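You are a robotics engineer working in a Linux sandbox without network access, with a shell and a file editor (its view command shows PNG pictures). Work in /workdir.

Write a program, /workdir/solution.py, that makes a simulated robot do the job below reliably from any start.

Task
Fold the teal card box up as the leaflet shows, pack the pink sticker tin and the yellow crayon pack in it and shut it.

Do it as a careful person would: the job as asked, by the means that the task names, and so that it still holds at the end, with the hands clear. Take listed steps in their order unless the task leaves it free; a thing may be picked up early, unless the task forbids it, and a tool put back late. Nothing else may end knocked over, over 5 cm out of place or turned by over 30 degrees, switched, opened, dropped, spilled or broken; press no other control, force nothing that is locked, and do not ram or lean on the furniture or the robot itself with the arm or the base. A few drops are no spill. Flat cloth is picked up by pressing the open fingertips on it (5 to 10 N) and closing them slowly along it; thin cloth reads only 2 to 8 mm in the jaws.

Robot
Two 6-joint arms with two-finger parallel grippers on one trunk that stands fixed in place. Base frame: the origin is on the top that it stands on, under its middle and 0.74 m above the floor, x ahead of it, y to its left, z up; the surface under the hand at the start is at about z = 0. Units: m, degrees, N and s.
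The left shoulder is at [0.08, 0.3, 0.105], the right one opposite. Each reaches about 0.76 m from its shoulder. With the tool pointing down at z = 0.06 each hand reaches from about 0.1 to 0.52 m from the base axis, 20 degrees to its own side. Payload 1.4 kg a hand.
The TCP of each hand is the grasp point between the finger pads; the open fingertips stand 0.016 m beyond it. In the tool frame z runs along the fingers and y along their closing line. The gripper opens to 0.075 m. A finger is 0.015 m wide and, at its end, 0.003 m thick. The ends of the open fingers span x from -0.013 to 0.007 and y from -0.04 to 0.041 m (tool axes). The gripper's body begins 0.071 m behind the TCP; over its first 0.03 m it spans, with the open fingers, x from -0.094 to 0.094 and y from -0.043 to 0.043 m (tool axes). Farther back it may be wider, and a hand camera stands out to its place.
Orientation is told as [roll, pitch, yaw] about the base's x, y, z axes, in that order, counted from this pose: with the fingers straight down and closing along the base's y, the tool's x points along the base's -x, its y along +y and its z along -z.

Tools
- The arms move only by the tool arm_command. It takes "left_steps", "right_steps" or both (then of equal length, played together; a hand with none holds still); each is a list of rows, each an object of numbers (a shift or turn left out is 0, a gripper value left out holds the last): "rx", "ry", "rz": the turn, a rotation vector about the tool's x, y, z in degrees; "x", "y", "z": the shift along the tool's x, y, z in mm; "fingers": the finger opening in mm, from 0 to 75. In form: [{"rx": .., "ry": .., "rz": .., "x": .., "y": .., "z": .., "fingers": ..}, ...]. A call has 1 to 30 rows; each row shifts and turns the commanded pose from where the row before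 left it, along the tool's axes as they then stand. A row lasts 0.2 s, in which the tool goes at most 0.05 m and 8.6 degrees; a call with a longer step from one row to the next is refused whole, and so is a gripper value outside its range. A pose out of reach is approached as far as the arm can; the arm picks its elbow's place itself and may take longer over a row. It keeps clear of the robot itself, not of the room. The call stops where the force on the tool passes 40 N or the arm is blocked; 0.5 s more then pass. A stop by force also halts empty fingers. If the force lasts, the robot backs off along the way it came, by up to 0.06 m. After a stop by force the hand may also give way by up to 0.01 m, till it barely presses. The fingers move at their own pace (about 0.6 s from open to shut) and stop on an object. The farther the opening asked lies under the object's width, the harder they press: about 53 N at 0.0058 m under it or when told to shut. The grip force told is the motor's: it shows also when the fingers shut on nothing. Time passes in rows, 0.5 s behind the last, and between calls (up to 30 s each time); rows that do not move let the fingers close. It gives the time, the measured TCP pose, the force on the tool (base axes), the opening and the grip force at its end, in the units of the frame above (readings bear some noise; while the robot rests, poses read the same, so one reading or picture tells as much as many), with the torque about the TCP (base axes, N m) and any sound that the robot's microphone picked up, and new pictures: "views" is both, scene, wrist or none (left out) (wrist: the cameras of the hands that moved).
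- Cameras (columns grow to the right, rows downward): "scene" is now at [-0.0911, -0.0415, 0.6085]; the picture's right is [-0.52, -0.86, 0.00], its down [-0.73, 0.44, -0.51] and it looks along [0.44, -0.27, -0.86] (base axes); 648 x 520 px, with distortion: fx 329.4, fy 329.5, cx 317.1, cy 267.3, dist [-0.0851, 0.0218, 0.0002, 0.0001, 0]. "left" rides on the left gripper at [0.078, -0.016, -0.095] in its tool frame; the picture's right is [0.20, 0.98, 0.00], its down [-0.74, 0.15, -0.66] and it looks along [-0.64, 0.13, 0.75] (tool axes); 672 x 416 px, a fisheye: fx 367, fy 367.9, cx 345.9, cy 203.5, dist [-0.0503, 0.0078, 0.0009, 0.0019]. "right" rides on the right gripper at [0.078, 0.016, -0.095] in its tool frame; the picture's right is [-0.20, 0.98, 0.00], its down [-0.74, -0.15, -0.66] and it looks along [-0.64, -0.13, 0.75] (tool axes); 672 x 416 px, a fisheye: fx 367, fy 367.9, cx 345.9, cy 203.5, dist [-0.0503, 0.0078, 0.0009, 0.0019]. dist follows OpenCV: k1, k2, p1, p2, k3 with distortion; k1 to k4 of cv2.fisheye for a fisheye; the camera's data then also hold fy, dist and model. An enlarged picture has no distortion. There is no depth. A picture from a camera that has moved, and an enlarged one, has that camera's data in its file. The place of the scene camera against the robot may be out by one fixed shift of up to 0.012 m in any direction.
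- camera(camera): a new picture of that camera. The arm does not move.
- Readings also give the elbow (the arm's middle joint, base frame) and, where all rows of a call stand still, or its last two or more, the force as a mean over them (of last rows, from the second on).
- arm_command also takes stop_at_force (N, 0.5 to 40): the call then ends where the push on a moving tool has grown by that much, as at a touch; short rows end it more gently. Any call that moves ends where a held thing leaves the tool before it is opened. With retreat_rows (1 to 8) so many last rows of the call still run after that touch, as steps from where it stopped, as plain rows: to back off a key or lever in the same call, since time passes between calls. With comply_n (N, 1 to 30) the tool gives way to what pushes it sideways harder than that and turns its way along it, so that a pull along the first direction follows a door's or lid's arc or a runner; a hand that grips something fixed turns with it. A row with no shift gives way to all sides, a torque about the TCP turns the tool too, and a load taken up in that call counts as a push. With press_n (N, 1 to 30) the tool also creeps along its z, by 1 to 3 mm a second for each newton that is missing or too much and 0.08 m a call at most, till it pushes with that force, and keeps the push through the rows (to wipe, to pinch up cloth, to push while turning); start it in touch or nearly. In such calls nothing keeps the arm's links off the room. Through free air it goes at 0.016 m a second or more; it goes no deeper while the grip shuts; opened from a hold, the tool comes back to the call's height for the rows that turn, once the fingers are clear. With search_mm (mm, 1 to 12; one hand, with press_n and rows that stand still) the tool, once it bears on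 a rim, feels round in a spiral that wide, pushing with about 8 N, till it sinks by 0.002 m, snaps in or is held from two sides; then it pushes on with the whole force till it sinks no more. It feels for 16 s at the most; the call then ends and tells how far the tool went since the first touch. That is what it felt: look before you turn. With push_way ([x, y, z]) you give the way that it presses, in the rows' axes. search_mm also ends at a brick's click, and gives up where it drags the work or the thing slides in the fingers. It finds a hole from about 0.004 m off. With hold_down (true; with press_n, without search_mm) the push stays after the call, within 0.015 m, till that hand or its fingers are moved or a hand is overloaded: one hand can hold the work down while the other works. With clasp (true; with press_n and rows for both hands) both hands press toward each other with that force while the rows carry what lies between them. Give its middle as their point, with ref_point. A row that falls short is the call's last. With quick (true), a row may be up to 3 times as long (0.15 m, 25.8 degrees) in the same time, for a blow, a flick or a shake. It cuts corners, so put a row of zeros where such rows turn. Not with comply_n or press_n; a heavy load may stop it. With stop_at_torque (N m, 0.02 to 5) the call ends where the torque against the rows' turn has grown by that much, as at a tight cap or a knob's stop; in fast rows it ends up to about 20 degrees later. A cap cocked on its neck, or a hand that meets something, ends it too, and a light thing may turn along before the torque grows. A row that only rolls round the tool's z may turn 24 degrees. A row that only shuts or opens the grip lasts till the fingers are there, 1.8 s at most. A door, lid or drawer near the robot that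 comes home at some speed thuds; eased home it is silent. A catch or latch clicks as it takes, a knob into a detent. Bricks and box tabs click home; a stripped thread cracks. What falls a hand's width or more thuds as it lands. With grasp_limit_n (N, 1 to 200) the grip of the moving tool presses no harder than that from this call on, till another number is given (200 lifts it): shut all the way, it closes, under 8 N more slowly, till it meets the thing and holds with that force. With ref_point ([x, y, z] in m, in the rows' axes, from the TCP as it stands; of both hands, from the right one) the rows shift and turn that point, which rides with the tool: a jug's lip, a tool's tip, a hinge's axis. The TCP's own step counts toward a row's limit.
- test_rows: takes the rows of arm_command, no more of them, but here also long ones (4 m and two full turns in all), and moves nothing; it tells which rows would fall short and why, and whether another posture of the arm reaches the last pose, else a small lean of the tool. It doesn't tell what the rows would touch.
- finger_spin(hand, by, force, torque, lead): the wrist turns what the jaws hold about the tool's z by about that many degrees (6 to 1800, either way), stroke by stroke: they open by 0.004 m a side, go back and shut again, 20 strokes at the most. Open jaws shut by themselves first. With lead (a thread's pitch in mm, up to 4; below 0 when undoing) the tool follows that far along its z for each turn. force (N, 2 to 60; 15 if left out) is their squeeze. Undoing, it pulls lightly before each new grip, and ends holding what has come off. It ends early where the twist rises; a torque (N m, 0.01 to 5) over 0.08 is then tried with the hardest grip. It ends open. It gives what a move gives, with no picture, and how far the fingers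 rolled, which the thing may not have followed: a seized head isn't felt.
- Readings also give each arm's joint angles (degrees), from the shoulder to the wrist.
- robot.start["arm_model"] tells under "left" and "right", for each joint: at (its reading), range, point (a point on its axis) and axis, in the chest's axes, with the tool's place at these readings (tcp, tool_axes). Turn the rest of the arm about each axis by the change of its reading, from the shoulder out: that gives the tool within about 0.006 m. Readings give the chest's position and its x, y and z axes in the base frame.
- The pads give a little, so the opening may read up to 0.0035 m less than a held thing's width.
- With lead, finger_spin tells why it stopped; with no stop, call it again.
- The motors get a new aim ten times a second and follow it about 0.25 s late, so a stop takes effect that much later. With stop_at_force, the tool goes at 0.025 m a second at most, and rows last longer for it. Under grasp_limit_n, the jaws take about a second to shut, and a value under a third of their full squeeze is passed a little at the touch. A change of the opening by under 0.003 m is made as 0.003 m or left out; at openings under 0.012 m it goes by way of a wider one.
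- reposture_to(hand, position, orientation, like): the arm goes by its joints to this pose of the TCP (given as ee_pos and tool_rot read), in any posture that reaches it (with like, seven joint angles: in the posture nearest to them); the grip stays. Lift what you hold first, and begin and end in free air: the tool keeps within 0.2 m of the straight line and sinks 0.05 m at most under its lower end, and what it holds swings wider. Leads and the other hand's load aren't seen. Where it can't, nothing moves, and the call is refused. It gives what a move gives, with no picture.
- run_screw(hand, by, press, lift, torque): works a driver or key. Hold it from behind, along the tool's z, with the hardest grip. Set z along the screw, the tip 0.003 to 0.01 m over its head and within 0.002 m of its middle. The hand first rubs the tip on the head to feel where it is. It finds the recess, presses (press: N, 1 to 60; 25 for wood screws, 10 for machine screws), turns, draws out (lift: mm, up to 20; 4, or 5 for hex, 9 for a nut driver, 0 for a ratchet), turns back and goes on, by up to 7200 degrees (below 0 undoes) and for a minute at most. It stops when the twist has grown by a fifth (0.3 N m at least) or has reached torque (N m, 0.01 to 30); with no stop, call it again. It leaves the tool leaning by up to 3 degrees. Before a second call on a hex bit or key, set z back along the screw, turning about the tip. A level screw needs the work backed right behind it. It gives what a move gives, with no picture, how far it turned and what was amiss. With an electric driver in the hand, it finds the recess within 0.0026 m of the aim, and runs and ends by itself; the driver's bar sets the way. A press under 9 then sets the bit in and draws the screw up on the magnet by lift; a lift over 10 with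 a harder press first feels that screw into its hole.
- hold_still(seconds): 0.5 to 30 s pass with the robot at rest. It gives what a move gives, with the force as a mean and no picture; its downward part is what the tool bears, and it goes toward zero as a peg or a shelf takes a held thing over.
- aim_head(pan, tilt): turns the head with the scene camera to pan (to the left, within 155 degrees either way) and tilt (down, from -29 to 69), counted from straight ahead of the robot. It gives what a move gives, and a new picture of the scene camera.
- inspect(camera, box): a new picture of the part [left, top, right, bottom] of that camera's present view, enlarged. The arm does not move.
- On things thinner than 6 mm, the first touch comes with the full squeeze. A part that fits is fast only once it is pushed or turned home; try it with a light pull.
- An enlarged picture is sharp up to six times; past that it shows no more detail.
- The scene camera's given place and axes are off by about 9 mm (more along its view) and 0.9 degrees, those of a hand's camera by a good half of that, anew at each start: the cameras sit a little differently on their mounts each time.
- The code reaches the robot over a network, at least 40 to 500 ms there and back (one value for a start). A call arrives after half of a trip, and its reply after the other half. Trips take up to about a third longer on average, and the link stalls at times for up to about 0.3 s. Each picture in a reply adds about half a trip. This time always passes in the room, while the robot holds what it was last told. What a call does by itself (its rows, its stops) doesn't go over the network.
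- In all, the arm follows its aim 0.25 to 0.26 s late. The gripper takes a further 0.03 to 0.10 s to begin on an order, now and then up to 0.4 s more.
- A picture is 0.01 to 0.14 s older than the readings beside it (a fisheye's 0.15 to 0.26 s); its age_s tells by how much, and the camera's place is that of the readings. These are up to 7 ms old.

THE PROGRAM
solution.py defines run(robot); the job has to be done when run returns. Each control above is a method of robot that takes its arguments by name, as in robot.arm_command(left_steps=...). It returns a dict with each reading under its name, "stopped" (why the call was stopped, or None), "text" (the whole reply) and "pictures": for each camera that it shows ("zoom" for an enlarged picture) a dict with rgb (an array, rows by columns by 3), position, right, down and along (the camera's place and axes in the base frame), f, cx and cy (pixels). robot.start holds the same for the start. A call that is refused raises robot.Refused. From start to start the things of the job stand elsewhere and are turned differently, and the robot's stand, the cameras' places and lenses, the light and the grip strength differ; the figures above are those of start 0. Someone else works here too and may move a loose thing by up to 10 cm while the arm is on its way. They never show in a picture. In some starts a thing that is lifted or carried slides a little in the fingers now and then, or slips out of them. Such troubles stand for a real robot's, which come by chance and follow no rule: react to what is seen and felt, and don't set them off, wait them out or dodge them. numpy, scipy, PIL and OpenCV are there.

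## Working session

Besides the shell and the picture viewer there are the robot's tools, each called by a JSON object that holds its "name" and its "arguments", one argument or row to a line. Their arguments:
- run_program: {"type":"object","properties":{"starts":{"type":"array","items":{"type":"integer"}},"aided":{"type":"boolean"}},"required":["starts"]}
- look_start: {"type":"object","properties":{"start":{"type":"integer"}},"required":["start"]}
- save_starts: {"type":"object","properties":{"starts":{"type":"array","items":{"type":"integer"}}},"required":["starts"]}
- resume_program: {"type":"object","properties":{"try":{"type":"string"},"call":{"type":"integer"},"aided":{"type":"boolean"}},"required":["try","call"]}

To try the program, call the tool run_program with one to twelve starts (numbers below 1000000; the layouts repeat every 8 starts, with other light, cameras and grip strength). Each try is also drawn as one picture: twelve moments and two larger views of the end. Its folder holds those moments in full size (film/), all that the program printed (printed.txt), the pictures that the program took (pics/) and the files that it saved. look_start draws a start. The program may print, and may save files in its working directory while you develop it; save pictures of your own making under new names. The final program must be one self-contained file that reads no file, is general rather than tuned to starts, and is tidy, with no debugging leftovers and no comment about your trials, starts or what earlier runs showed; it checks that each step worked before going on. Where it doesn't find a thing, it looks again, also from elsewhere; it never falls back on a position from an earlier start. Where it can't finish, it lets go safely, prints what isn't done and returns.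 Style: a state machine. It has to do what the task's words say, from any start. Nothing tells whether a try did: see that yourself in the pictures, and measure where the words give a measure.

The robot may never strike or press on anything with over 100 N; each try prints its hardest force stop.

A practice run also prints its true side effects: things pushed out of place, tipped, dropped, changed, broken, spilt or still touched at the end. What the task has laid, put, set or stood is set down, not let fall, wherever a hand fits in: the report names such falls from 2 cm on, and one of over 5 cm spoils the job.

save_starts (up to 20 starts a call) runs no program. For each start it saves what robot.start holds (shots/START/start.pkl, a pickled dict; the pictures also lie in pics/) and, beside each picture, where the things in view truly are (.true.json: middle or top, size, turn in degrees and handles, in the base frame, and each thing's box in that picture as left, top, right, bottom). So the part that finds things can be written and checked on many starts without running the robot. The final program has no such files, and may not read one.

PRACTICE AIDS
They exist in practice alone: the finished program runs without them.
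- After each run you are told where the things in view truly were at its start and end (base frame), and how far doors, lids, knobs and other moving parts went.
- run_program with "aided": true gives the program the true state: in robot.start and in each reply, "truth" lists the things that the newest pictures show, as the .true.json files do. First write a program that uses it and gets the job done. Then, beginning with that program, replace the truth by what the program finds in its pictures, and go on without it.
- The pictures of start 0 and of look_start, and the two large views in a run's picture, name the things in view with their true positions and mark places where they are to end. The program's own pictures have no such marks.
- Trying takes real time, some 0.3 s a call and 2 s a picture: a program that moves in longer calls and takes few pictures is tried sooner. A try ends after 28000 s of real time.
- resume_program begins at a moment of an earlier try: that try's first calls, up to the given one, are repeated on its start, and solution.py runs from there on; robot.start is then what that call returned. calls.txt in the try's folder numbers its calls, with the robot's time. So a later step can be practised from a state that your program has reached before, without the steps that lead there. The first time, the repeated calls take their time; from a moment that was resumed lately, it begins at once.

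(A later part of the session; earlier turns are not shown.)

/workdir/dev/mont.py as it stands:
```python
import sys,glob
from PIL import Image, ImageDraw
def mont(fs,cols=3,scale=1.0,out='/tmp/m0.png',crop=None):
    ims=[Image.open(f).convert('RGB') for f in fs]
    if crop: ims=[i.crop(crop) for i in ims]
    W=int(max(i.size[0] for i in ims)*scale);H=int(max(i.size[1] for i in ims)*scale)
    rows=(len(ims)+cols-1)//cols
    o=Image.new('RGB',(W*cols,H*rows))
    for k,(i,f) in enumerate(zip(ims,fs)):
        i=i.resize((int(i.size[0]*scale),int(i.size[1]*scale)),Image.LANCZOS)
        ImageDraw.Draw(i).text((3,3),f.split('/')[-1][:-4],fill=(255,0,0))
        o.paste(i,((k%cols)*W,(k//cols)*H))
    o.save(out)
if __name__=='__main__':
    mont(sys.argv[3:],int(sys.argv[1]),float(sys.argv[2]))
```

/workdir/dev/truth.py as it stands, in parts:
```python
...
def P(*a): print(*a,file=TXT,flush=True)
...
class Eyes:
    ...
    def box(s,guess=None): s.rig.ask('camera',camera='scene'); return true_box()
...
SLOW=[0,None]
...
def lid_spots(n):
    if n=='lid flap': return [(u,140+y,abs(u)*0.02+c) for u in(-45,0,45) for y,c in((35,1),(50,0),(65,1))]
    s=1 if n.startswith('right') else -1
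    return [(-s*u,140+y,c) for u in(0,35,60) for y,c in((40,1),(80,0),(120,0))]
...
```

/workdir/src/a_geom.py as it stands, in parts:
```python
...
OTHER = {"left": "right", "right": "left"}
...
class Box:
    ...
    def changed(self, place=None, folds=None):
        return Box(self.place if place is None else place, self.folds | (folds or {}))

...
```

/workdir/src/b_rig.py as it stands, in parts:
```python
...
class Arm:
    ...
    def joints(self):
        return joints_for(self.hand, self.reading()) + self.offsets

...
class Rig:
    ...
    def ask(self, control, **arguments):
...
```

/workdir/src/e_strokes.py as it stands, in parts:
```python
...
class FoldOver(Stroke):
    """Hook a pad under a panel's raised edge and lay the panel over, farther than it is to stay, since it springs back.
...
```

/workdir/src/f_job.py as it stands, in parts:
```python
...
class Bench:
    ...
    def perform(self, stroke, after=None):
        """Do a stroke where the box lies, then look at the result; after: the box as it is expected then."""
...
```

```bash
cd /workdir && cat src/b_rig.py src/d_plan.py
```

```text
# ---------------------------------------------------------------- driving the arms

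class Hitch(Exception):
    """A step did not go as planned."""


ROW_KEYS = ("rx", "ry", "rz", "x", "y", "z")
PARKED = {"left": np.array([30.0, -30, 100, 75, 0, 0]), "right": np.array([-30.0, -30, 100, 75, 0, 0])}


class Arm:
    """One arm. Poses are true ones: the offsets found for its joints stand between them and the readings."""

    def __init__(self, rig, hand):
        self.rig, self.hand = rig, hand
        self.offsets = rig.offsets[hand]
        self.command = self.reading()
        self.command_known = False

    def other(self):
        return self.rig.arms[OTHER[self.hand]]

    def reading(self):
        reply = self.rig.reply
        pose = shift(*np.array(reply[self.hand + "_ee_pos"]) * 1000)
        pose[:3, :3] = Rotation.from_euler("xyz", reply[self.hand + "_tool_rot"], degrees=True).as_matrix() @ DOWN[:3, :3]
        return pose

    def joints(self):
        return joints_for(self.hand, self.reading()) + self.offsets

    def pose(self):
        return pose_at(self.hand, self.joints())

    def aim(self):
        return pose_at(self.hand, joints_for(self.hand, self.command) + self.offsets)

    def gap(self):
        return self.rig.reply[self.hand + "_finger_gap"] * 1000

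    def torque(self):
        return np.array(self.rig.reply[self.hand + "_ft_torque"])

    def play(self, poses, gaps=None, push=-UP, **options):
        """Go through the poses, a row for each. Card that slides out from between the fingers is no reason to stop."""
        gaps = [gaps] * len(poses) if np.ndim(gaps) == 0 else gaps
        ahead = list(zip(pose_at(self.hand, joints_for(self.hand, np.array(poses)) - self.offsets), gaps))
        while ahead:
            steps, last = [], self.command
            for pose, gap in ahead:
                steps += [(step, gap) for step in between(last, pose, 48, 8.4)]
                last = pose
            rows = [dict(zip(ROW_KEYS, map(float, untwist(inverse(start) @ step))))
                    | ({} if gap is None else {"fingers": float(np.clip(gap, 0, WIDE))})
                    for start, (step, gap) in zip([self.command] + [step for step, _ in steps], steps[:30])]
            if "press_n" in options:
                options["push_way"] = [float(v) for v in push @ self.command[:3, :3]]
            reply = self.rig.ask("arm_command", **{self.hand + "_steps": rows}, **options)
            trouble = reply["stopped"] or next((value for key, value in reply.items() if "out of reach" in key), None)
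            if trouble:
                self.command, self.command_known = self.reading(), False
                slid = re.search(r"row (\d+).*left the tool", trouble)
                if not slid:
                    raise Hitch(f"{self.hand} arm: {trouble}")
                P(trouble)
                ahead = steps[int(slid[1]):]
                continue
            self.command, ahead = steps[len(rows) - 1][0].copy(), steps[len(rows):]
            if "press_n" in options:
                self.command[:3, 3] += push * ((self.reading() - self.command)[:3, 3] @ push)
                self.command_known = False

    def move(self, poses, gap=None, step=20.0, turn=5.0, **options):
        """Go through the poses along straight lines."""
        starts = [self.aim(), *poses]
        self.play([pose for a, b in zip(starts, poses) for pose in between(a, b, step, turn)], gap, **options)

    def stay(self, rows, gap=None, **options):
        self.play([self.aim()] * rows, gap, **options)

    def rise(self, height, gap=None, step=12.0):
        self.move([shift(z=height) @ self.aim()], gap, step)

    def resync(self):
        """Pressing moves the commanded pose by an untold amount; in free air, set it anew."""
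        if self.command_known:
            return
        pose = self.reading()
        turn = Rotation.from_matrix(pose[:3, :3] @ DOWN[:3, :3]).as_euler("xyz", degrees=True)
        try:
            self.rig.ask("reposture_to", hand=self.hand, position=[float(v) for v in pose[:3, 3] / 1000],
                         orientation=[float(v) for v in turn], like=self.rig.reply[self.hand + "_joint angles"])
            self.command, self.command_known = pose, True
        except Hitch as hitch:
            P(hitch)
            self.command[2, 3] = pose[2, 3]

    def travel(self, goal, room, gap=None, **options):
        """Go to a pose or to joint angles by a way that is clear."""
        self.resync()
        goal = joints_for(self.hand, goal) if goal.ndim == 2 else goal
        start = joints_for(self.hand, self.aim())
        if np.abs(goal - start).max() < 1.5 and gap is None:
            return
        other = self.other()
        room = room.including([], room.covers(other.hand, other.joints(), other.gap())[0])
        way = find_way(room, self.hand, start, goal, max(self.gap(), gap or 0))
        if way is None:
            raise Hitch(f"no clear way for the {self.hand} arm")
        self.play(pose_at(self.hand, np.vstack([joint_line(a, b, 5.0)[1:] for a, b in zip(way, way[1:])])), gap, **options)


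class Rig:
    """The robot, its newest readings and its two arms."""

    def __init__(self, robot):
        self.robot, self.reply, self.clicks = robot, robot.start, 0
        self.offsets = {hand: np.zeros(6) for hand in HANDS}
        self.arms = {hand: Arm(self, hand) for hand in HANDS}

    def ask(self, control, **arguments):
        try:
            reply = getattr(self.robot, control)(**arguments)
        except self.robot.Refused as refusal:
            raise Hitch(f"{control} refused: {refusal}") from refusal
        if "left_ee_pos" in reply:
            self.reply = reply
        self.clicks += str(reply.get("heard")).count("click")
        return reply


# ---------------------------------------------------------------- choosing how to do a stroke

GOOD_ENOUGH, WORKABLE = 6.0, -12.0
HOME = np.eye(4)
FLIPS = (1, -1)


def worth(clearance):
    return np.interp(clearance, [-100, 0, 6, 20], [-500, -40, 8, 20])


def holds_at(spots, height=CARD, yaws=range(0, 360, 30)):
    """Ways to press shut fingertips on the spots (x, y, cost)."""
    slants = ((14, 0, 0), (0, 0, 1.5), (27, 0, 2.5), (14, 16, 2), (14, -16, 2))
    return [(cost + extra, fingertip(shift(x, y, height) @ spin("z", yaw) @ spin("x", lean) @ spin("y", -tilt), 1))
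            for x, y, cost in spots for yaw in yaws for tilt, lean, extra in slants]


def grips_on(box, walls, places=(-40, 0, 40)):
    """Ways to take one of these standing walls between the pads, from above."""
    frames = box.changed(HOME).frames()
    return [(abs(x) * 0.04 + abs(tilt) * 0.15, fingertip(frames[wall] @ shift(x, 32, 0) @ spin("x", -90) @ spin("y", tilt), flip))
            for wall in walls for x in places for tilt in (-25, -12, 0, 12, 25) for flip in FLIPS]


class Hold:
    """A way for the second hand to help. gap: its opening; touched: panels it may meet; span: how many of the
    working hand's last key poses it is there for."""
    gap, touched, span = 0.0, (), None

    def __init__(self, options):
        self.costs, self.poses = map(np.array, zip(*options))

    def weed(self, blocks, working):
        """Drop the options that are in the way of the box or of the working hand, wherever the box lies."""
        holding = hand_balls(self.poses, self.gap, 0)
        clear = (Room(blocks, None).distance(holding) - BALL_RADII[:HAND_COUNT]).min(1)
        apart = np.linalg.norm(holding[:, FINGER_COUNT:, None] - working, axis=-1).min((1, 2))
        kept = np.argsort(self.costs - worth(clear) - 0.1 * np.minimum(apart, 130))[:260]
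        self.costs, self.poses = self.costs[kept], self.poses[kept]


class Press(Hold):
    """Hold the box with shut fingertips pressed on its flat parts."""

    def __init__(self, spots, force=18):
        super().__init__(holds_at(spots))
        self.force = force

    def take(self, job, arm, pose):
        arm.travel(shift(z=30) @ pose, job.room(), 0)
        arm.move([shift(z=5) @ pose])
        arm.stay(7, press_n=self.force, hold_down=True)
        show(arm, "hold")

    def leave(self, arm):
        arm.rise(25, step=8)


class Clamp(Hold):
    """Hold the box by a side wall, upright, so that the front wall comes to a stop against it."""
    gap, touched = 30.0, ("right side", "left side")

    def __init__(self, box):
        super().__init__(grips_on(box.changed(folds=dict.fromkeys(self.touched, 92)), self.touched, (-45, -20, 0, 20, 45)))

    def take(self, job, arm, pose):
        arm.travel(pose @ shift(z=-45), job.room(), 40)
        arm.move([shift(z=2) @ pose])
        arm.stay(3, 0, grasp_limit_n=200)
        if arm.gap() > 8:
            raise Hitch("the side is not between the pads")
        arm.stay(5, press_n=12, hold_down=True)
        show(arm, "hold")

    def leave(self, arm):
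        arm.stay(2, self.gap)
        arm.move([arm.aim() @ shift(z=-50)])


class Seat(Hold):
    """Press on the top of the double front wall, which drives its tabs into their slots."""
    touched, span = ("front wall", "wall top", "inner wall"), 1

    def __init__(self):
        super().__init__(holds_at([(x, -76, abs(x) * 0.01) for x in (-75, -50, 50, 75)], 83, (60, 90, 120, 240, 270, 300)))

    def take(self, job, arm, pose):
        arm.travel(pose, job.room(), 0)
        arm.move([shift(z=-15) @ pose])

    @staticmethod
    def push(arm, force):
        arm.stay(9, press_n=force, hold_down=True)
        show(arm, "pressed")

    def leave(self, arm):
        arm.rise(30, step=8)


class Stroke:
    """Work on the box by one hand, while the other may help. Poses are in the box's frame.

    ways: (cost, key poses, settings); gap: the fingers' opening; touched: panels that the working hand may meet;
    holds: what the other hand does, in turn; folds: the creases' angles at the stroke's far end.
    """

    def __init__(self, box, ways, gap, touched, holds=(), folds=None):
        self.box, self.gap, self.touched, self.holds, self.folds = box, gap, touched, holds, folds
        ways = sorted(ways, key=lambda way: way[0])
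        self.costs, self.poses = np.array([way[0] for way in ways]), np.array([way[1] for way in ways])
        self.settings = [way[2] for way in ways]
        for hold in holds:
            working = hand_balls(self.poses[:2], gap, 0)[:, :, FINGER_COUNT:-3].mean(0).reshape(-1, 3)
            hold.weed(self.in_the_way(hold, box.changed(HOME)), working)

    def in_the_way(self, hold, box):
        return box.blocks(hold.touched) + box.changed(folds=self.folds).blocks(set(PANELS) - set(self.touched) | set(hold.touched))

    @staticmethod
    def ranked(room, hand, poses, costs, gap, most):
        """Clearances, indices and joint angles of the reachable ones among the pose lists, the best first."""
        joints = joints_for(hand, poses)
        chosen = np.flatnonzero(room.joint_room(hand, joints).min(1) > 0.5)[:most]
        if not len(chosen):
            return [], [], []
        clear = room.clearance(hand, joints[chosen].reshape(-1, 6), gap, True).reshape(len(chosen), -1).min(1)
        order = np.argsort(costs[chosen] - worth(clear))
        return clear[order], chosen[order], joints[chosen[order]]

    def best(self, place, around, least=-np.inf):
        """(score, working hand, settings, the other hand's poses) with the box at that place; no hand if none beats least."""
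        box, best = self.box.changed(place), (least, None, None, None)
        room = around.including(box.blocks(self.touched))
        for hand in HANDS:
            helps = None
            for clear, index, joints in list(zip(*self.ranked(room, hand, place @ self.poses, self.costs, self.gap, 100)))[:24]:
                cost, poses = self.costs[index], []
                if worth(clear) - cost <= best[0]:
                    break
                if helps is None:
                    helps = [self.helps(hold, OTHER[hand], box, around) for hold in self.holds]
                if None in helps:
                    break
                working = room.covers(hand, joints[::-1], self.gap).astype(np.float32)
                for hold, (clears, chosen, covers) in zip(self.holds, helps):
                    clears, costs = np.minimum(clears, clear), cost + hold.costs[chosen]
                    for cover in working[:hold.span]:
                        hopeful = worth(clears) - costs > best[0]
                        if hopeful.any():
                            clears[hopeful] = np.minimum(clears[hopeful], arms_apart(covers[hopeful], cover))
                    pick = (worth(clears) - costs).argmax()
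                    clear, cost, poses = clears[pick], costs[pick], poses + [place @ hold.poses[chosen[pick]]]
                if worth(clear) - cost > best[0]:
                    best = (worth(clear) - cost, hand, self.settings[index], poses)
        return best

    def helps(self, hold, hand, box, around):
        """Clearances, indices and covers of the hold's options that this hand can reach, or None."""
        room = around.including(self.in_the_way(hold, box))
        clear, chosen, joints = self.ranked(room, hand, (box.place @ hold.poses)[:, None], hold.costs, hold.gap, 130)
        return (clear, chosen, room.covers(hand, joints[:, 0], hold.gap).astype(np.float32)) if len(chosen) else None
```

```bash
cd /workdir && cat src/e_strokes.py src/f_job.py
```

```text
# ---------------------------------------------------------------- the strokes

def sprung(angle):
    """Where a crease comes to rest after it was bent this far."""
    return 0.58 * (angle - 15.5)


class LiftEdge(Stroke):
    """Pinch a flat panel between its edge and a fingertip behind its crease, and roll it up a little."""
    BEHIND, DIP, ROLL, PUSH = 9.0, -3.0, 30.0, 26

    def __init__(self, box, name, places, touched=()):
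        self.depth = EDGE[name]
        self.crease = box.changed(HOME).crease(name)
        self.opening = min(WIDE, self.depth + 17)
        super().__init__(box, [(abs(x - np.mean(places)) * 0.04 + abs(tilt) * 0.4,
                                [self.pose(x, tilt, flip, lean) for lean in (self.DIP, self.ROLL)], (x, tilt, flip))
                               for x in places for tilt in (0, -10, 10) for flip in FLIPS], self.opening, (name, *touched))

    def pose(self, x, tilt, flip, lean):
        return fingertip(self.crease @ shift(x, -self.BEHIND, CARD / 2) @ spin("x", lean) @ spin("y", tilt), flip, self.opening / 2)

    def level(self, arm, axis):
        """Lean the pressed hand until its load has just passed to the finger on the card, the other still by the table."""
        def lean(angle):
            pivot = shift(*carry(arm.aim(), [0, 0, TIP]))
            arm.play([pivot @ twist(np.r_[axis * angle, 0, 0, 0]) @ inverse(pivot) @ arm.aim()] * 3, press_n=self.PUSH)
            P("lean", angle, round(arm.torque() @ axis, 2))

        def on_card():
            return arm.torque() @ axis < -0.25

        for step, wanted in (-1.5, False), (1.0, True):
            for _ in range(9):
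                if on_card() == wanted:
                    break
                lean(step)

    def do(self, job, arm, settings, holds):
        landing, pivot = job.box.place @ self.pose(*settings, self.DIP), job.box.place @ self.crease
        arm.travel(shift(z=35) @ landing, job.room(), self.opening)
        arm.move([shift(z=5) @ landing])
        arm.stay(7, press_n=self.PUSH)
        self.level(arm, pivot[:3, 0])
        arm.stay(4, 0, press_n=self.PUSH, grasp_limit_n=14)
        show(arm, "pinch", job.box.place @ self.crease)
        pivot[:3, 3] = carry(arm.aim(), [0, -settings[-1] * arm.gap() / 2, TIP])
        arm.play([shift(z=5 * part) @ pivot @ spin("x", part * (self.ROLL - self.DIP)) @ inverse(pivot) @ arm.aim()
                  for part in np.linspace(0, 1, 10)[1:]])
        show(arm, "roll", job.box.place @ self.crease)
        arm.stay(2, WIDE, grasp_limit_n=200)
        arm.rise(35)


class FoldOver(Stroke):
    """Hook a pad under a panel's raised edge and lay the panel over, farther than it is to stay, since it springs back.

    shape: for the panel and those that rise with it, the creases' angles at a few stations of the stroke.
    """

    def __init__(self, box, name, places, shape, force, spots, touched=()):
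        self.home, self.depth, self.force = box.changed(HOME), EDGE[name], force
        self.root = self.home.changed(folds=dict.fromkeys(shape, 0)).frames()[name]
        stations = np.array([[box.folds[panel], *angles] for panel, angles in shape.items()])
        self.angles = np.linspace(stations[:, 0].sum(), stations[:, -1].sum(), 21)
        folds = [{panel: np.interp(angle, stations.sum(0), row) for panel, row in zip(shape, stations)} for angle in self.angles]
        self.frames = [inverse(self.root) @ self.home.changed(folds=fold).frames()[name] for fold in folds]
        self.under = min(13.0, carry(self.frames[0], [0, self.depth, 0])[2])
        ways = [(abs(x - np.mean(places)) * 0.03 + abs(tilt) * 0.15 + (30 + lean) * 0.45,
                 [self.pose(x, lean, tilt, flip, i) for i in range(0, 21, 5)], (x, lean, tilt, flip))
                for x in places for lean in (-30, -22, -15) for tilt in (-25, -12, 0, 12, 25) for flip in FLIPS]
        super().__init__(box, ways, 36.0, (*shape, *touched), [Press(spots)], folds[15])

    def pad(self, x, lean, i, bite=0.0):
        """Where the outer fingertip is at the stroke's i-th step."""
        reach = self.depth - bite * np.interp(self.angles[i], [45, 90], [1, 0])
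        if self.angles[i] < 90 + lean:
            return carry(self.frames[i], [x, reach, -CARD / 2]) + carry(spin("x", lean), [0, 0, -self.under])
        return carry(self.frames[i], [x, reach - 13, -CARD / 2])

    def pose(self, x, lean, tilt, flip, i, bite=0.0):
        lean = np.interp(self.angles[i], [60, 150], [lean, min(lean / 2, -8)])
        return fingertip(self.root @ shift(*self.pad(x, lean, i, bite)) @ spin("x", lean) @ spin("y", tilt), flip, -18.0)

    def do(self, job, arm, settings, holds):
        place, root = job.box.place, job.box.place @ self.root
        landing = np.array([settings[0], carry(self.frames[0], [0, self.depth + 8, 0])[1], -CARD / 2])
        start = shift(*root[:3, :3] @ (landing - self.pad(*settings[:2], 0))) @ place @ self.pose(*settings, 0)
        arm.travel(shift(z=30) @ start, job.room(), self.gap)
        self.holds[0].take(job, arm.other(), holds[0])
        arm.move([shift(z=6) @ start])
        arm.stay(6, press_n=4)
        P("error", (arm.pose() - start)[2, 3])
        place = shift(z=np.clip((arm.pose() - start)[2, 3], -8, 8)) @ place
        arm.move([place @ self.pose(*settings, i, 4) for i in range(21)])
        show(arm, "over", root)
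        if self.force:
            arm.stay(10, press_n=self.force)
            show(arm, "press", root)
        arm.move([place @ self.pose(*settings, i) for i in range(20, 0, -1) if self.angles[i] > 50])
        arm.rise(35)


class RollInnerWall(Stroke):
    """Lead the inner wall over the ears with one finger while the other backs the front wall, and squeeze it home.

    The front wall is kept short of upright: past that it would lever the ears in under the inner wall.
    """
    CHAIN = ("front wall", "wall top", "inner wall")
    # The three creases' angles, the inner fingertip's distance from the last of them, and the hand's lean.
    FREE = ((58, 2, 14, 32, 20), (76, 3, 15, 41, 20), (91, 6, 18, 46, 20), (92, 14, 27, 46, 20), (93, 32, 31, 46, 20),
            (93, 42, 42, 47, 20), (92, 38, 60, 48, 18))
    BACKED = ((90, 35, 74, 49, 14), (90, 32, 90, 49, 9), (90, 30, 106, 48, 4), (90, 36, 116, 46, 0))

    def __init__(self, box):
        self.home = box.changed(HOME)
        ways = [(abs(x) * 0.05 + abs(tilt) * 0.2, [pose for pose, _ in self.path(x, tilt, flip)[2::3]], (x, tilt, flip))
                for x in (-45, -20, 0, 20, 45) for tilt in (-24, -12, 0, 12, 24) for flip in FLIPS]
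        super().__init__(box, ways, 50.0, (*self.CHAIN, "left front ear", "right front ear"), [Clamp(box), Seat()],
                         dict(zip(self.CHAIN, (90, 40, 40))))

    def path(self, x, tilt, flip):
        """The hand's poses and openings."""
        stations = [(carry(self.home.frames()["inner wall"], [0, 34, -42]), 20, 40)]
        for station in self.FREE + self.BACKED:
            *angles, reach, lean = station
            if station in self.FREE:
                angles[1:] = np.maximum(angles[1:], [self.home.folds[name] for name in self.CHAIN[1:]])
            tip = carry(self.home.changed(folds=dict(zip(self.CHAIN, angles))).frames()["inner wall"], [0, reach, -CARD / 2])
            tip[1] -= np.interp(sum(angles), [120, 190], [3, 0])
            wall, closing = self.home.changed(folds={"front wall": angles[0]}).frames()["front wall"], spin("x", lean)[:3, 1]
            gap = (carry(inverse(wall), tip)[2] + CARD / 2) / (closing @ wall[:3, 2]) if station in self.BACKED else WIDE
            stations.append((tip, lean, gap))
        return [(fingertip(shift(x, *tip[1:]) @ spin("x", lean) @ spin("y", tilt), flip, -gap / 2), gap) for tip, lean, gap in stations]

    def do(self, job, arm, settings, holds):
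        path = [(job.box.place @ pose, gap) for pose, gap in self.path(*settings)]
        arm.travel(shift(z=35) @ path[0][0], job.room(), path[0][1])
        self.holds[0].take(job, arm.other(), holds[0])
        arm.move([path[0][0]])
        poses, gaps = [], []
        for (a, gap_a), (b, gap_b) in zip(path, path[1:]):
            steps = between(a, b, 6, 4)
            poses += steps
            gaps += list(np.linspace(gap_a, gap_b, len(steps) + 1)[1:])
        arm.play(poses, gaps)
        show(arm, "down")
        arm.play([shift(*job.box.place[:3, 1] * (5 - path[-1][1] / 2)) @ arm.aim()] * 6, 0, grasp_limit_n=40)
        show(arm, "squeezed")
        clamp, seat, other = *self.holds, arm.other()
        clamp.leave(other)
        job.box, clicks = job.box.changed(folds=dict.fromkeys(self.CHAIN, 90)), job.rig.clicks
        seat.take(job, other, holds[1])
        for _ in range(3):
            seat.push(other, 20)
            if arm.gap() > 12:
                raise Hitch("the inner wall has not gone down")
            arm.stay(2, 0, grasp_limit_n=8)
            for _ in range(2):
                if job.rig.clicks == clicks:
                    seat.push(other, 30)
            if job.rig.clicks > clicks:
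                break
            seat.push(other, 6)
            arm.stay(3, 0, grasp_limit_n=200)
        arm.stay(2, 30, grasp_limit_n=200)
        seat.push(other, 30)
        arm.move([arm.aim() @ shift(z=-60)])


class TurnEar(Stroke):
    """Take an ear between the pads and turn it about its crease until it nearly meets its side wall."""
    SIDE_AT = 87.0

    def __init__(self, box, name, far, spots):
        self.name, self.side, self.home, self.far = name, PANELS[name][0], box.changed(HOME), far
        self.up = np.sign(self.home.frames()[name][2, 0])
        ways = [(abs(tilt - 12) * 0.2, [self.pose(tilt, flip, angle) for angle in np.linspace(box.folds[name], far, 6)], (tilt, flip))
                for tilt in (-12, -6, 0, 6, 12, 18, 25) for flip in FLIPS]
        super().__init__(box, ways, 10.0, (name, self.side), [Press(spots, 12)], {name: 90})

    def pose(self, tilt, flip, angle):
        """Tilt leans the hand out toward the ear's end."""
        side = np.interp(angle - self.home.folds[self.name], [0, 40], [self.home.folds[self.side], self.SIDE_AT])
        ear = self.home.changed(folds={self.name: angle, self.side: side}).frames()[self.name]
        return fingertip(ear @ shift(6 * self.up, 42, 0) @ spin("y", 90 * self.up) @ spin("z", 90) @ spin("y", tilt), flip)

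    def do(self, job, arm, settings, holds):
        place, first = job.box.place, self.home.folds[self.name]
        start = place @ self.pose(*settings, first)
        arm.travel(start @ shift(z=-40), job.room(), 36)
        self.holds[0].take(job, arm.other(), holds[0])
        arm.move([start])
        arm.stay(3, 0, grasp_limit_n=200)
        show(arm, "gripped")
        if arm.gap() > 8:
            raise Hitch("the ear is not between the pads")
        arm.play([place @ self.pose(*settings, angle) for angle in np.linspace(first, self.far, int((self.far - first) / 7))])
        show(arm, "round")
        arm.play([place @ self.pose(*settings, angle) for angle in np.linspace(self.far, sprung(self.far), 11)])
        show(arm, "back")
        arm.stay(2, 24)
        arm.move([arm.aim() @ shift(z=-40)])


def glide(start, goal, count):
    """Places of the box on the way from start to goal, both included."""
    x, y, _ = unplanar(start)
    change = np.r_[goal[:2, 3] - start[:2, 3], unplanar(inverse(start) @ goal)[2]]
    return [planar(*(np.r_[x, y, unplanar(start)[2]] + part * change)) for part in np.linspace(0, 1, count)]


class Drag(Stroke):
    """Slide the flat card with fingertips pressed on its base."""
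    TRAIL = 11.0

    def __init__(self, box, goal):
        self.goal = goal
        moves = inverse(box.place) @ np.array(glide(box.place, goal, 3))
        super().__init__(box, [(cost, moves @ pose, pose) for cost, pose in holds_at([(0, 0, 0), (0, 55, 0), (55, 0, 1), (55, 55, 1), (0, -50, 1)])],
                         0.0, ())

    def do(self, job, arm, pose, holds):
        start = job.box.place @ pose
        arm.travel(shift(z=30) @ start, job.room(), 0)
        arm.move([shift(z=4) @ start])
        arm.stay(6, press_n=6)
        way = (self.goal - job.box.place)[:3, 3]
        arm.move([shift(*(way + unit(way) * self.TRAIL)) @ arm.aim()], step=8, press_n=6)
        arm.move([shift(*(25 * UP - unit(way) * self.TRAIL)) @ arm.aim()], step=8)


class Carry(Stroke):
    """Slide and turn the box, held by a wall that stands."""

    def __init__(self, box, goal, walls):
        self.goal = goal
        moves = inverse(box.place) @ np.array(glide(box.place, goal, 5))
        super().__init__(box, [(cost, [shift(z=35) @ grip, *(moves @ grip), shift(z=35) @ moves[-1] @ grip], grip)
                               for cost, grip in grips_on(box, walls)], 36.0, tuple(PANELS))

    def do(self, job, arm, grip, holds):
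        start = job.box.place @ grip
        arm.travel(start @ shift(z=-45), job.room(), self.gap)
        arm.move([start])
        arm.stay(3, 0, grasp_limit_n=20)
        show(arm, "gripped")
        if arm.gap() > 8:
            raise Hitch("the wall is not between the pads")
        arm.move([shift(z=1.5) @ place @ grip for place in glide(job.box.place, self.goal, 7)], step=12, turn=4)
        arm.stay(2, self.gap, grasp_limit_n=200)
        arm.move([arm.aim() @ shift(z=-45)])


# ---------------------------------------------------------------- the job

class Bench:
    """The two arms at work on the box, with what is known of it and of the things around it."""

    def __init__(self, rig, eyes):
        self.rig, self.eyes = rig, eyes
        self.box, self.around = None, Room([], rig.offsets)

    def room(self):
        return self.around.including(self.box.blocks())

    def park(self, *arms):
        for arm in arms or self.rig.arms.values():
            arm.travel(PARKED[arm.hand], self.room())

    def look(self):
        self.park()
        self.box = self.eyes.box(self.box)

    def perform(self, stroke, after=None):
        """Do a stroke where the box lies, then look at the result; after: the box as it is expected then."""
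        score, hand, settings, holds = stroke.best(self.box.place, self.around, WORKABLE)
        P("--", type(stroke).__name__, round(score, 1), hand, settings if np.ndim(settings) < 2 else "", [carry(inverse(self.box.place) @ hold, [0, 0, TIP]) for hold in holds or ()], "call", self.rig.calls)
        if hand is None:
            raise Hitch("no hand can reach")
        arm = self.rig.arms[hand]
        stroke.do(self, arm, settings, holds)
        if holds:
            stroke.holds[-1].leave(arm.other())
        self.box = after or self.box
        self.park(*([arm.other(), arm] if holds else [arm]))
        self.look()
        show(arm, "SET")

    def room_for_box(self, places):
        """Least distance of the card, at any of these places, from the things around it and from the table's near edge."""
        rim = np.vstack([np.linspace(a, b, int(np.linalg.norm(b - a) / 20) + 2)
                         for corners in self.box.changed(HOME).corners().values() for a, b in zip(corners, np.roll(corners, 1, 0))])
        points = np.vstack([carry(place, rim) for place in places])
        return min(self.around.distance(points).min(), points[:, 0].min() + 75)

    def make_room(self, strokes):
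        """Move the box, if need be, to where the hands can do these strokes."""
        def score(place, least):
            result = np.inf
            for stroke in strokes:
                result = min(result, stroke.best(place, self.around, least)[0])
                if result <= least:
                    break
            return result

        for _ in range(4):
            start = self.box.place
            best, move = score(start, -300), None
            if best >= GOOD_ENOUGH:
                return
            walls = [wall for wall in ("right side", "left side") if 65 < self.box.folds[wall] < 110]
            x, y, yaw = unplanar(start)
            turns = range(-90, 91, 15) if walls else [0]
            changes = sorted(itertools.product(range(-140, 141, 20), range(-280, 281, 40), turns), key=lambda change: effort(*change))
            need = min(14.0, self.room_for_box([start]) - 1)
            for dx, dy, turn in changes:
                cost, goal = 2 + effort(dx, dy, turn), planar(x + dx, y + dy, yaw + turn)
                if best + cost > 17:
                    break
                if not (140 < x + dx < 360 and abs(y + dy) < 260) or self.room_for_box([goal]) < 14:
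                    continue
                value = min(score(goal, best + cost), 17.0)
                if value > best + cost and self.room_for_box(glide(start, goal, 7)) >= need:
                    stroke = Carry(self.box, goal, walls) if walls else Drag(self.box, goal)
                    if stroke.best(start, self.around, 0.0)[1]:
                        best, move = value - cost, stroke
            if move is None:
                return
            P("MOVE to", unplanar(move.goal), best)
            self.perform(move, self.box.changed(move.goal))


def effort(dx, dy, turn):
    return math.hypot(dx, dy) * 0.02 + abs(turn) * 0.04


def side_spots(sign):
    return [(-sign * u, v, cost) for u in (0, 50) for v, cost in ((-170, 10), (-110, 6), (-60, 0), (60, 0), (110, 6), (170, 10))]


ANYWHERE = [(u, v, cost) for u in (-50, 0, 50) for v, cost in ((-170, 3), (-110, 1), (-40, 0), (40, 0), (110, 1), (170, 3), (240, 4))]
ALONG = (-50, -25, 0, 25, 50)
```

```bash
cd /workdir && cat dev/truth.py dev/off.py dev/m.sh dev/o.sh; cat /tmp/x.py
```

```text
np.set_printoptions(precision=1,suppress=True,linewidth=170)
import pickle, time, traceback
OFF={'left':np.array([1.52,0.82,0.05,2.93,0.81,1.5]),'right':np.array([0.27,0.7,-0.1,0.26,-1.92,-1.97])}
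TXT=open('out.txt','w')
def P(*a): print(*a,file=TXT,flush=True)
TRUTH={}; LAST={}
def note(r):
    for t in r.get('truth') or []: TRUTH[t['name']]=t
    for k,v in r.items():
        if 'sound' in k or 'hear' in k or 'micro' in k: P('SOUND',k,v)
_ask=Rig.ask
def ask(s,c,**k):
    r=_ask(s,c,**k); note(r); return r
Rig.ask=ask
def true_box():
    t=TRUTH['teal card box']; x,y=np.array(t['centre'][:2])*1000; yaw=t['yaw']
    return Box(planar(x,y,yaw),{n:TRUTH['teal card box '+n]['now'] for n in PANELS if 'teal card box '+n in TRUTH})
def true_things():
    t=TRUTH.get('card box leaflet',dict(centre=[0.515,-0.027,0.133],yaw=-98)); L=planar(t['centre'][0]*1000,t['centre'][1]*1000,t['yaw'])
    out=[(L@shift(0,-96,0)@spin('x',-22)@shift(0,60,143),np.array([210,60,143.]))]
    for n in('pink sticker tin','yellow crayon pack'):
        if n in TRUTH:
            t=TRUTH[n]; out.append((shift(*np.array(t['centre'])*1000)@spin('z',t['yaw']),np.array(t['size'])*500))
    return out
def show(arm,tag='',frame=None):
    if 'teal card box' not in TRUTH: return
    h=arm.hand; r=arm.rig.reply; b=TRUTH['teal card box']; F=inverse(true_box().place if frame is None else frame); N=arm.pose(); A=arm.aim()
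    P(tag,h[0],'tip',carry(F@N,[0,0,TIP]),'lag',F[:3,:3]@(carry(N,[0,0,TIP])-carry(A,[0,0,TIP])),'F',F[:3,:3]@r[h+'_ft_force'],'gap %.1f'%arm.gap(),'box',*[int(1000*c) for c in b['centre'][:2]],'%.0f'%b['yaw'],b['tilt'],
        ' '.join('%s=%.0f'%(''.join(w[0] for w in n[14:].split()),t['now']) for n,t in TRUTH.items() if 'now' in t and abs(t['now'])>1.5 and (tag=='SET' or abs(t['now']-LAST.get(n,0))>1.5)))
    if tag=='SET': LAST.update({n:t['now'] for n,t in TRUTH.items() if 'now' in t})
def zoom(rig,pt,w=70):
    c=rig.ask('camera',camera='scene')['pictures']['scene']; d=np.array(pt)/1000-c['position']
    a,e=(d@c['right'])/(d@c['along']),(d@c['down'])/(d@c['along']); k=c['dist']; r2=a*a+e*e; q=1+k[0]*r2+k[1]*r2*r2
    u=np.clip(c['cx']+c['f']*a*q,w,648-w); v=np.clip(c['cy']+c['f']*e*q,w*.8,520-w*.8)
    rig.ask('inspect',camera='scene',box=[int(u-w),int(v-w*.8),int(u+w),int(v+w*.8)])
class Eyes:
    def __init__(s,rig):
        s.rig=rig; note(rig.robot.start)
        for h in HANDS: rig.offsets[h][:]=OFF[h]
    def box(s,guess=None): s.rig.ask('camera',camera='scene'); return true_box()
    def things(s): return true_things()
_ask2=Rig.ask
def ask2(s,c,**k):
    r=_ask2(s,c,**k); s.calls+=1; return r
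Rig.ask=ask2; Rig.calls=0
def begin(robot):
    rig=Rig(robot); b=Bench(rig,Eyes(rig)); b.box=b.eyes.box(); b.around=Room(b.eyes.things(),rig.offsets); show(rig.arms['left'],'SET'); return b
def run(robot):
    try: main(begin(robot))
    except Exception: P(traceback.format_exc())
def side(b,n):
    s=1 if n.startswith('right') else -1; ears=(n[:-4]+'front ear',n[:-4]+'back ear')
    over=lambda box: FoldOver(box,n,ALONG,{n:[152]},12,side_spots(s),ears)
    b.make_room([over(b.box.changed(folds={n:10})),LiftEdge(b.box,n,ALONG)])
    b.perform(LiftEdge(b.box,n,ALONG))
    b.perform(over(b.box),b.box.changed(folds={n:80}))
def ear(b,n):
    while b.box.folds[n]<76:
        far=160
        if b.box.folds[n]<35 and TurnEar(b.box,n,far,ANYWHERE).best(b.box.place,b.around,GOOD_ENOUGH)[1] is None: far=b.box.folds[n]+110
        b.make_room([TurnEar(b.box,n,far,ANYWHERE)]); b.perform(TurnEar(b.box,n,far,ANYWHERE),b.box.changed(folds={n:sprung(far)}))
BASE_SPOTS=[(u,v,c) for u in(-45,-20,0,20,45) for v,c in((20,0),(40,0),(55,1))]
def front(b,stage=0):
    over=lambda box: FoldOver(box,'inner wall',(-20,0,20),{'front wall':[35,88],'wall top':[10,9],'inner wall':[22,21]},0,BASE_SPOTS)
    if stage<1:
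        b.make_room([over(b.box.changed(folds={'inner wall':10})),LiftEdge(b.box,'inner wall',(-20,0,20),('left front ear','right front ear'))])
        b.perform(LiftEdge(b.box,'inner wall',(-20,0,20),('left front ear','right front ear')))
    if stage<2: b.make_room([over(b.box)]); b.perform(over(b.box),b.box.changed(folds={'front wall':43,'wall top':0,'inner wall':12}))
    b.make_room([RollInnerWall(b.box)])
    b.perform(RollInnerWall(b.box),b.box.changed(folds={'front wall':90,'wall top':90,'inner wall':90}))
SLOW=[0,None]
_play=Arm.play
def play(s,poses,gaps=None,**k):
    n=SLOW[0]
    if not n or len(poses)<=n or 'press_n' in k or SLOW[1]: return _play(s,poses,gaps,**k)
    for i in range(0,len(poses),n):
        _play(s,poses[i:i+n],gaps if np.ndim(gaps)==0 else gaps[i:i+n],**k); show(s,'  .%d'%i)
Arm.play=play
_travel=Arm.travel
def travel(s,*a,**k):
    SLOW[1]='travel'
    try: _travel(s,*a,**k)
    finally: SLOW[1]=None
Arm.travel=travel
def fine(b,tag):
    r=b.rig.reply
    P(tag,' '.join('%s=%.1f'%(''.join(w[0] for w in n[14:].split()),t['now']) for n,t in TRUTH.items() if 'now' in t and abs(t['now'])>1.5),'FL',r['left_ft_force'],'FR',r['right_ft_force'],'gap %.1f %.1f'%(r['left_finger_gap']*1e3,r['right_finger_gap']*1e3),[l for l in r['text'].split('\n') if 'ound' in l or 'click' in l])
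def lid_spots(n):
    if n=='lid flap': return [(u,140+y,abs(u)*0.02+c) for u in(-45,0,45) for y,c in((35,1),(50,0),(65,1))]
    s=1 if n.startswith('right') else -1
    return [(-s*u,140+y,c) for u in(0,35,60) for y,c in((40,1),(80,0),(120,0))]
def lidpart(b,n):
    pl={'right lid wing':(-30,-18,-5),'left lid wing':(5,18,30),'lid flap':(-30,0,30)}[n]
    over=lambda box: FoldOver(box,n,pl,{n:[165]},10,lid_spots(n))
    b.make_room([over(b.box.changed(folds={n:10})),LiftEdge(b.box,n,pl)])
    b.perform(LiftEdge(b.box,n,pl))
    b.perform(over(b.box),b.box.changed(folds={n:88}))
import sys,os; sys.path.insert(0,'/workdir'); os.chdir('/tmp')
from solution import *
import solution
OFFS={h:OFF[h] for h in HANDS}
AROUND=Room(true_things(),OFFS)
BARE=Room([],OFFS)
STAND={'right side':80,'left side':82,'right front ear':82,'left front ear':82,'right back ear':82,'left back ear':82}
def scan(stroke,around=BARE,xs=(180,220,260,300,340),ys=(-160,-80,0,80,160),yaws=(-45,-20,0,20,45)):
    for yaw in yaws:
        print('yaw',yaw,' | '.join(' '.join('%4.0f'%max(-99,stroke.best(planar(x,y,yaw),around,-99)[0]) for y in ys) for x in xs))
#!/bin/bash
cd /workdir; cat src/a_geom.py src/b_rig.py src/d_plan.py src/e_strokes.py src/f_job.py dev/truth.py "$@" > solution.py; python3 -m py_compile solution.py
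#!/bin/bash
cd /workdir; d=$(ls -d runs/* | tail -1); echo $d; cat $d/out.txt; tail -15 $d/printed.txt
def main(b):
    for n in 'right lid wing','left lid wing','lid flap': lidpart(b,n)
```

```bash
cd /workdir && dev/o.sh | cut -c1-220; ls runs/045_start6 runs/045_start6/*/ | head -50; tail -30 runs/045_start6/calls.txt | cut -c1-150
```

```text
runs/045_start6
SET l tip [101.3 351.6 237.1] lag [0. 0. 0.] F [-0.1  0.3 -1.7] gap 36.4 box 273 39 21 0 rbe=84 lbe=82 rs=89 lfe=90 wt=88 fw=90 iw=91 ls=89
-- LiftEdge 20.0 left (-18, 0, 1) [] call 1
lean 1.0 -1.08
pinch l tip [-21.   17.9  -3.2] lag [-2.9 -5.8  0.4] F [ 3.5 -1.1 24.7] gap 49.0 box 275 41 21 0 
roll l tip [-21.4  22.9  15.3] lag [-3.3  2.6  0.4] F [ 1.8 -9.  21. ] gap 46.6 box 281 47 20 0 rlw=36
SET l tip [ 91.9 350.  237.6] lag [-0.1  0.5 -0.9] F [ 0.9 -0.5 -0.7] gap 74.5 box 280 45 21 0 rlw=12 rbe=84 lbe=82 rs=89 lfe=90 wt=88 fw=90 iw=91 ls=89
-- FoldOver 15.9 left (-18, -30, 0, -1) [array([-35., 180.,   3.])] call 14
hold r tip [-36.2 180.7   2.9] lag [-1.2  0.8 -0.1] F [-0.7 -3.  18.3] gap 0.0 box 280 45 21 0 
error -1.67108080776946
over l tip [-20.    6.1   4.5] lag [-2.  57.7 -9.2] F [-3.  11.5  1.9] gap 36.7 box 269 44 21 0 rlw=10
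press l tip [-20.5   4.   -1.3] lag [-2.4 55.7 -4. ] F [-3.8 10.6 11. ] gap 36.4 box 269 44 21 0 rlw=5
Traceback (most recent call last):
  File "solution.py", line 1035, in run
    try: main(begin(robot))
         ~~~~^^^^^^^^^^^^^^
  File "solution.py", line 1085, in main
    for n in 'right lid wing','left lid wing','lid flap': lidpart(b,n)
                                                          ~~~~~~~^^^^^
  File "solution.py", line 1083, in lidpart
    b.perform(over(b.box),b.box.changed(folds={n:88}))
    ~~~~~~~~~^^^^^^^^^^^^^^^^^^^^^^^^^^^^^^^^^^^^^^^^^
  File "solution.py", line 924, in perform
    stroke.do(self, arm, settings, holds)
    ~~~~~~~~~^^^^^^^^^^^^^^^^^^^^^^^^^^^^
  File "solution.py", line 743, in do
    arm.rise(35)
    ~~~~~~~~^^^^
  File "solution.py", line 429, in rise
    self.move([shift(z=height) @ self.aim()], gap, step)
    ~~~~~~~~~^^^^^^^^^^^^^^^^^^^^^^^^^^^^^^^^^^^^^^^^^^^
  File "solution.py", line 423, in move
    self.play([pose for a, b in zip(starts, poses) for pose in between(a, b, step, turn)], gap, **options)
    ~~~~~~~~~^^^^^^^^^^^^^^^^^^^^^^^^^^^^^^^^^^^^^^^^^^^^^^^^^^^^^^^^^^^^^^^^^^^^^^^^^^^^^^^^^^^^^^^^^^^^^
  File "solution.py", line 1061, in play
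    if not n or len(poses)<=n or 'press_n' in k or SLOW[1]: return _play(s,poses,gaps,**k)
                                                                   ~~~~~^^^^^^^^^^^^^^^^^^
  File "solution.py", line 411, in play
    raise Hitch(f"{self.hand} arm: {trouble}")
<run_path>.Hitch: left arm: row 3 (row 3: joint 4 at its end (1 is at the shoulder); short by 0.004 m and 0.0 degrees)

runs/045_start6:
calls.txt
film
film.png
out.txt
pics
printed.txt
solution.py

runs/045_start6/film/:
00_606s.png
01_606s.png
02_643s.png
03_643s.png
04_678s.png
05_678s.png
06_687s.png
07_687s.png
08_713s.png
09_713s.png
10_741s.png
11_741s.png

runs/045_start6/pics/:
385_scene.json
385_scene.png
398_scene.json
398_scene.png
322 674.1 s arm_command
323 677.7 s arm_command
324 680.8 s arm_command
325 682.0 s arm_command
326 683.1 s arm_command
327 687.4 s arm_command
328 687.5 s camera
329 688.4 s reposture_to
330 693.3 s arm_command
331 694.3 s arm_command
332 696.2 s arm_command
333 697.4 s arm_command
334 703.5 s arm_command
335 706.1 s arm_command
336 707.2 s arm_command
337 708.4 s arm_command
338 709.1 s reposture_to
339 712.6 s arm_command
340 713.4 s reposture_to
341 713.4 s camera
342 717.2 s arm_command
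343 723.1 s arm_command
344 724.1 s arm_command
345 726.0 s arm_command
346 727.0 s arm_command
347 728.7 s arm_command
348 733.5 s arm_command
349 736.0 s arm_command
350 739.8 s arm_command
351 740.9 s arm_command
```

View /workdir/start0/pics/000_scene.png

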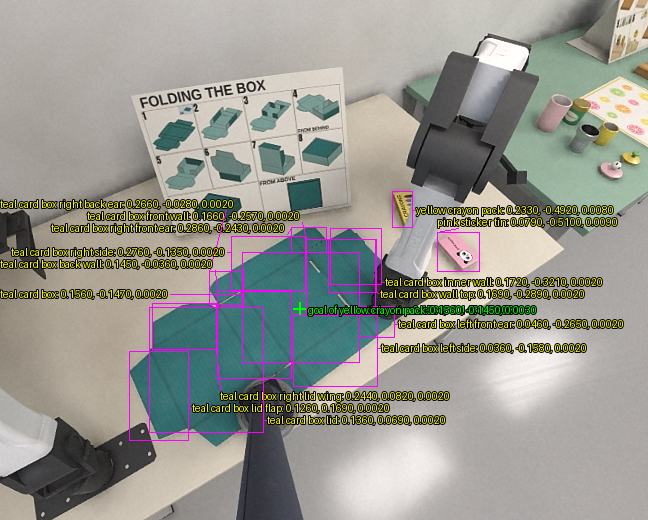

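```bash
cd /workdir && python3 dev/mont.py 2 1 runs/045_start6/film/10_741s.png runs/045_start6/film/11_741s.png
```

```text
(no output)
```

View /tmp/m0.png

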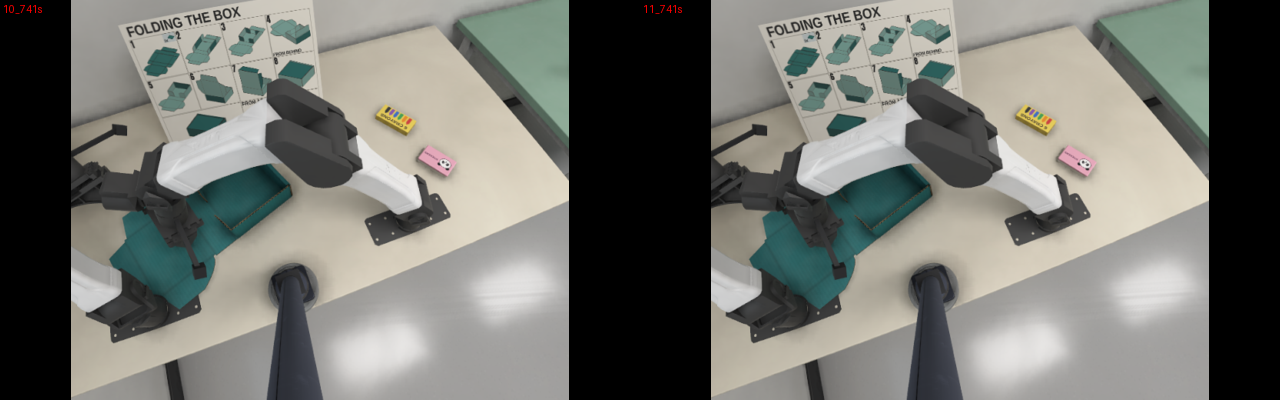

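```bash
cd /workdir && cat > /tmp/x.py <<'E'
def main(b):
    n='right lid wing'
    SLOW[0]=2
    P(b.rig.arms['left'].joints())
    b.perform(FoldOver(b.box,n,(-30,-18,-5),{n:[165]},10,lid_spots(n)),b.box.changed(folds={n:88}))
_show=show
def show(arm,tag='',frame=None):
    _show(arm,tag,frame)
    if tag in('  .2','  .6','  .10','  .14'): arm.rig.ask('camera',camera=arm.hand)
    if tag.startswith('  .'): P('      q',arm.joints(),'other F',arm.rig.reply[OTHER[arm.hand]+'_ft_force'])
E
dev/m.sh /tmp/x.py
```

```text
(no output)
```

{"name": "resume_program", "arguments": {
  "try": "045_start6",
  "call": 340,
  "aided": true
}}

```text
start 6: the program ran to its end; ended at 766 s after 48 calls; force stops 0; side effects: none; picture: runs/046_start6/film.png
truly, at the start (base frame, m): teal card box middle [0.214, -0.122, 0.002], turned 1.0 degrees; pink sticker tin middle [0.169, -0.439, 0.009], turned 30.0 degrees; teal card box inside top [0.214, -0.12, 0.003], turned 1.0 degrees; yellow crayon pack middle [0.328, -0.404, 0.008], turned 32.0 degrees; teal card box right lid wing middle [0.321, 0.099, 0.002], turned to 0.0 degrees (shut 90.0, open 0.0); teal card box lid flap middle [0.211, 0.196, 0.002], turned to 0.0 degrees (shut 90.0, open 0.0); teal card box lid middle [0.212, 0.095, 0.002], turned to 0.0 degrees (shut 90.0, open 0.0); teal card box right back ear middle [0.334, -0.013, 0.002], turned to 0.0 degrees (shut 90.0, open 0.0); card box leaflet middle [0.515, -0.027, 0.133], turned -98.0 degrees; teal card box left lid wing middle [0.102, 0.097, 0.002], turned to 0.0 degrees (shut 90.0, open 0.0); teal card box back wall middle [0.213, -0.011, 0.002], turned to -0.0 degrees (shut 90.0, open 0.0); teal card box inner wall middle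 [0.216, -0.297, 0.002], turned to -0.0 degrees (shut 90.0, open 0.0); teal card box wall top middle [0.216, -0.265, 0.002], turned to -0.0 degrees (shut 90.0, open 0.0); teal card box left front ear middle [0.095, -0.231, 0.002], turned to -0.0 degrees (shut 90.0, open 0.0); teal card box right side middle [0.335, -0.12, 0.002], turned to -0.0 degrees (shut 90.0, open 0.0); teal card box front wall middle [0.215, -0.232, 0.002], turned to -0.0 degrees (shut 90.0, open 0.0)
truly, at the end (base frame, m): teal card box middle [0.273, 0.046, 0.002], turned 21.0 degrees; pink sticker tin middle [0.169, -0.439, 0.009], turned 30.0 degrees; teal card box inside top [0.272, 0.047, 0.003], turned 21.0 degrees; yellow crayon pack middle [0.328, -0.404, 0.008], turned 32.0 degrees; teal card box right lid wing middle [0.295, 0.29, 0.008], turned to 16.0 degrees (shut 90.0, open 0.0); teal card box lid flap middle [0.159, 0.342, 0.002], turned to 0.2 degrees (shut 90.0, open 0.0); teal card box lid middle [0.195, 0.248, 0.002], turned to 0.0 degrees (shut 90.0, open 0.0); teal card box right back ear middle [0.302, 0.144, 0.031], turned to 84.0 degrees (shut 90.0, open 0.0); teal card box left lid wing middle [0.092, 0.212, 0.002], turned to 0.3 degrees (shut 90.0, open 0.0); teal card box back wall middle [0.233, 0.149, 0.002], turned to -0.0 degrees (shut 90.0, open 0.0); teal card box left back ear middle [0.184, 0.1, 0.031], turned to 81.5 degrees (shut 90.0, open 0.0); teal card box right side middle [0.359, 0.079, 0.031], turned to 89.1 degrees (shut 90.0, open 0.0); teal card box wall top middle [0.301, -0.028, 0.06], turned to 88.0 degrees (shut 90.0, open 0.0); teal card box front wall middle [0.302, -0.031, 0.031], turned to 89.5 degrees (shut 90.0, open 0.0); teal card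 box inner wall middle [0.3, -0.024, 0.031], turned to 91.3 degrees (shut 90.0, open 0.0); teal card box left side middle [0.187, 0.013, 0.031], turned to 89.1 degrees (shut 90.0, open 0.0)
truly, parts that move: teal card box right lid wing turns from 90 (shut) to 0 (open) degrees: 0 at the start, 0 to 39.1 on the way, 16 at the end; teal card box lid flap turns from 90 (shut) to 0 (open) degrees: 0 at the start, 0 to 0.2 on the way, 0.2 at the end; teal card box lid turns from 90 (shut) to 0 (open) degrees: 0 at the start, 0 to 0.3 on the way, 0 at the end; teal card box right back ear turns from 90 (shut) to 0 (open) degrees: 0 at the start, 0 to 84 on the way, 84 at the end; teal card box left lid wing turns from 90 (shut) to 0 (open) degrees: 0 at the start, 0 to 0.3 on the way, 0.3 at the end; teal card box back wall turns from 90 (shut) to 0 (open) degrees: -0 at the start, -0.4 to -0 on the way, -0 at the end; teal card box inner wall turns from 90 (shut) to 0 (open) degrees: -0 at the start, -0 to 91.3 on the way, 91.3 at the end; teal card box wall top turns from 90 (shut) to 0 (open) degrees: -0 at the start, -0 to 88.1 on the way, 88 at the end
```

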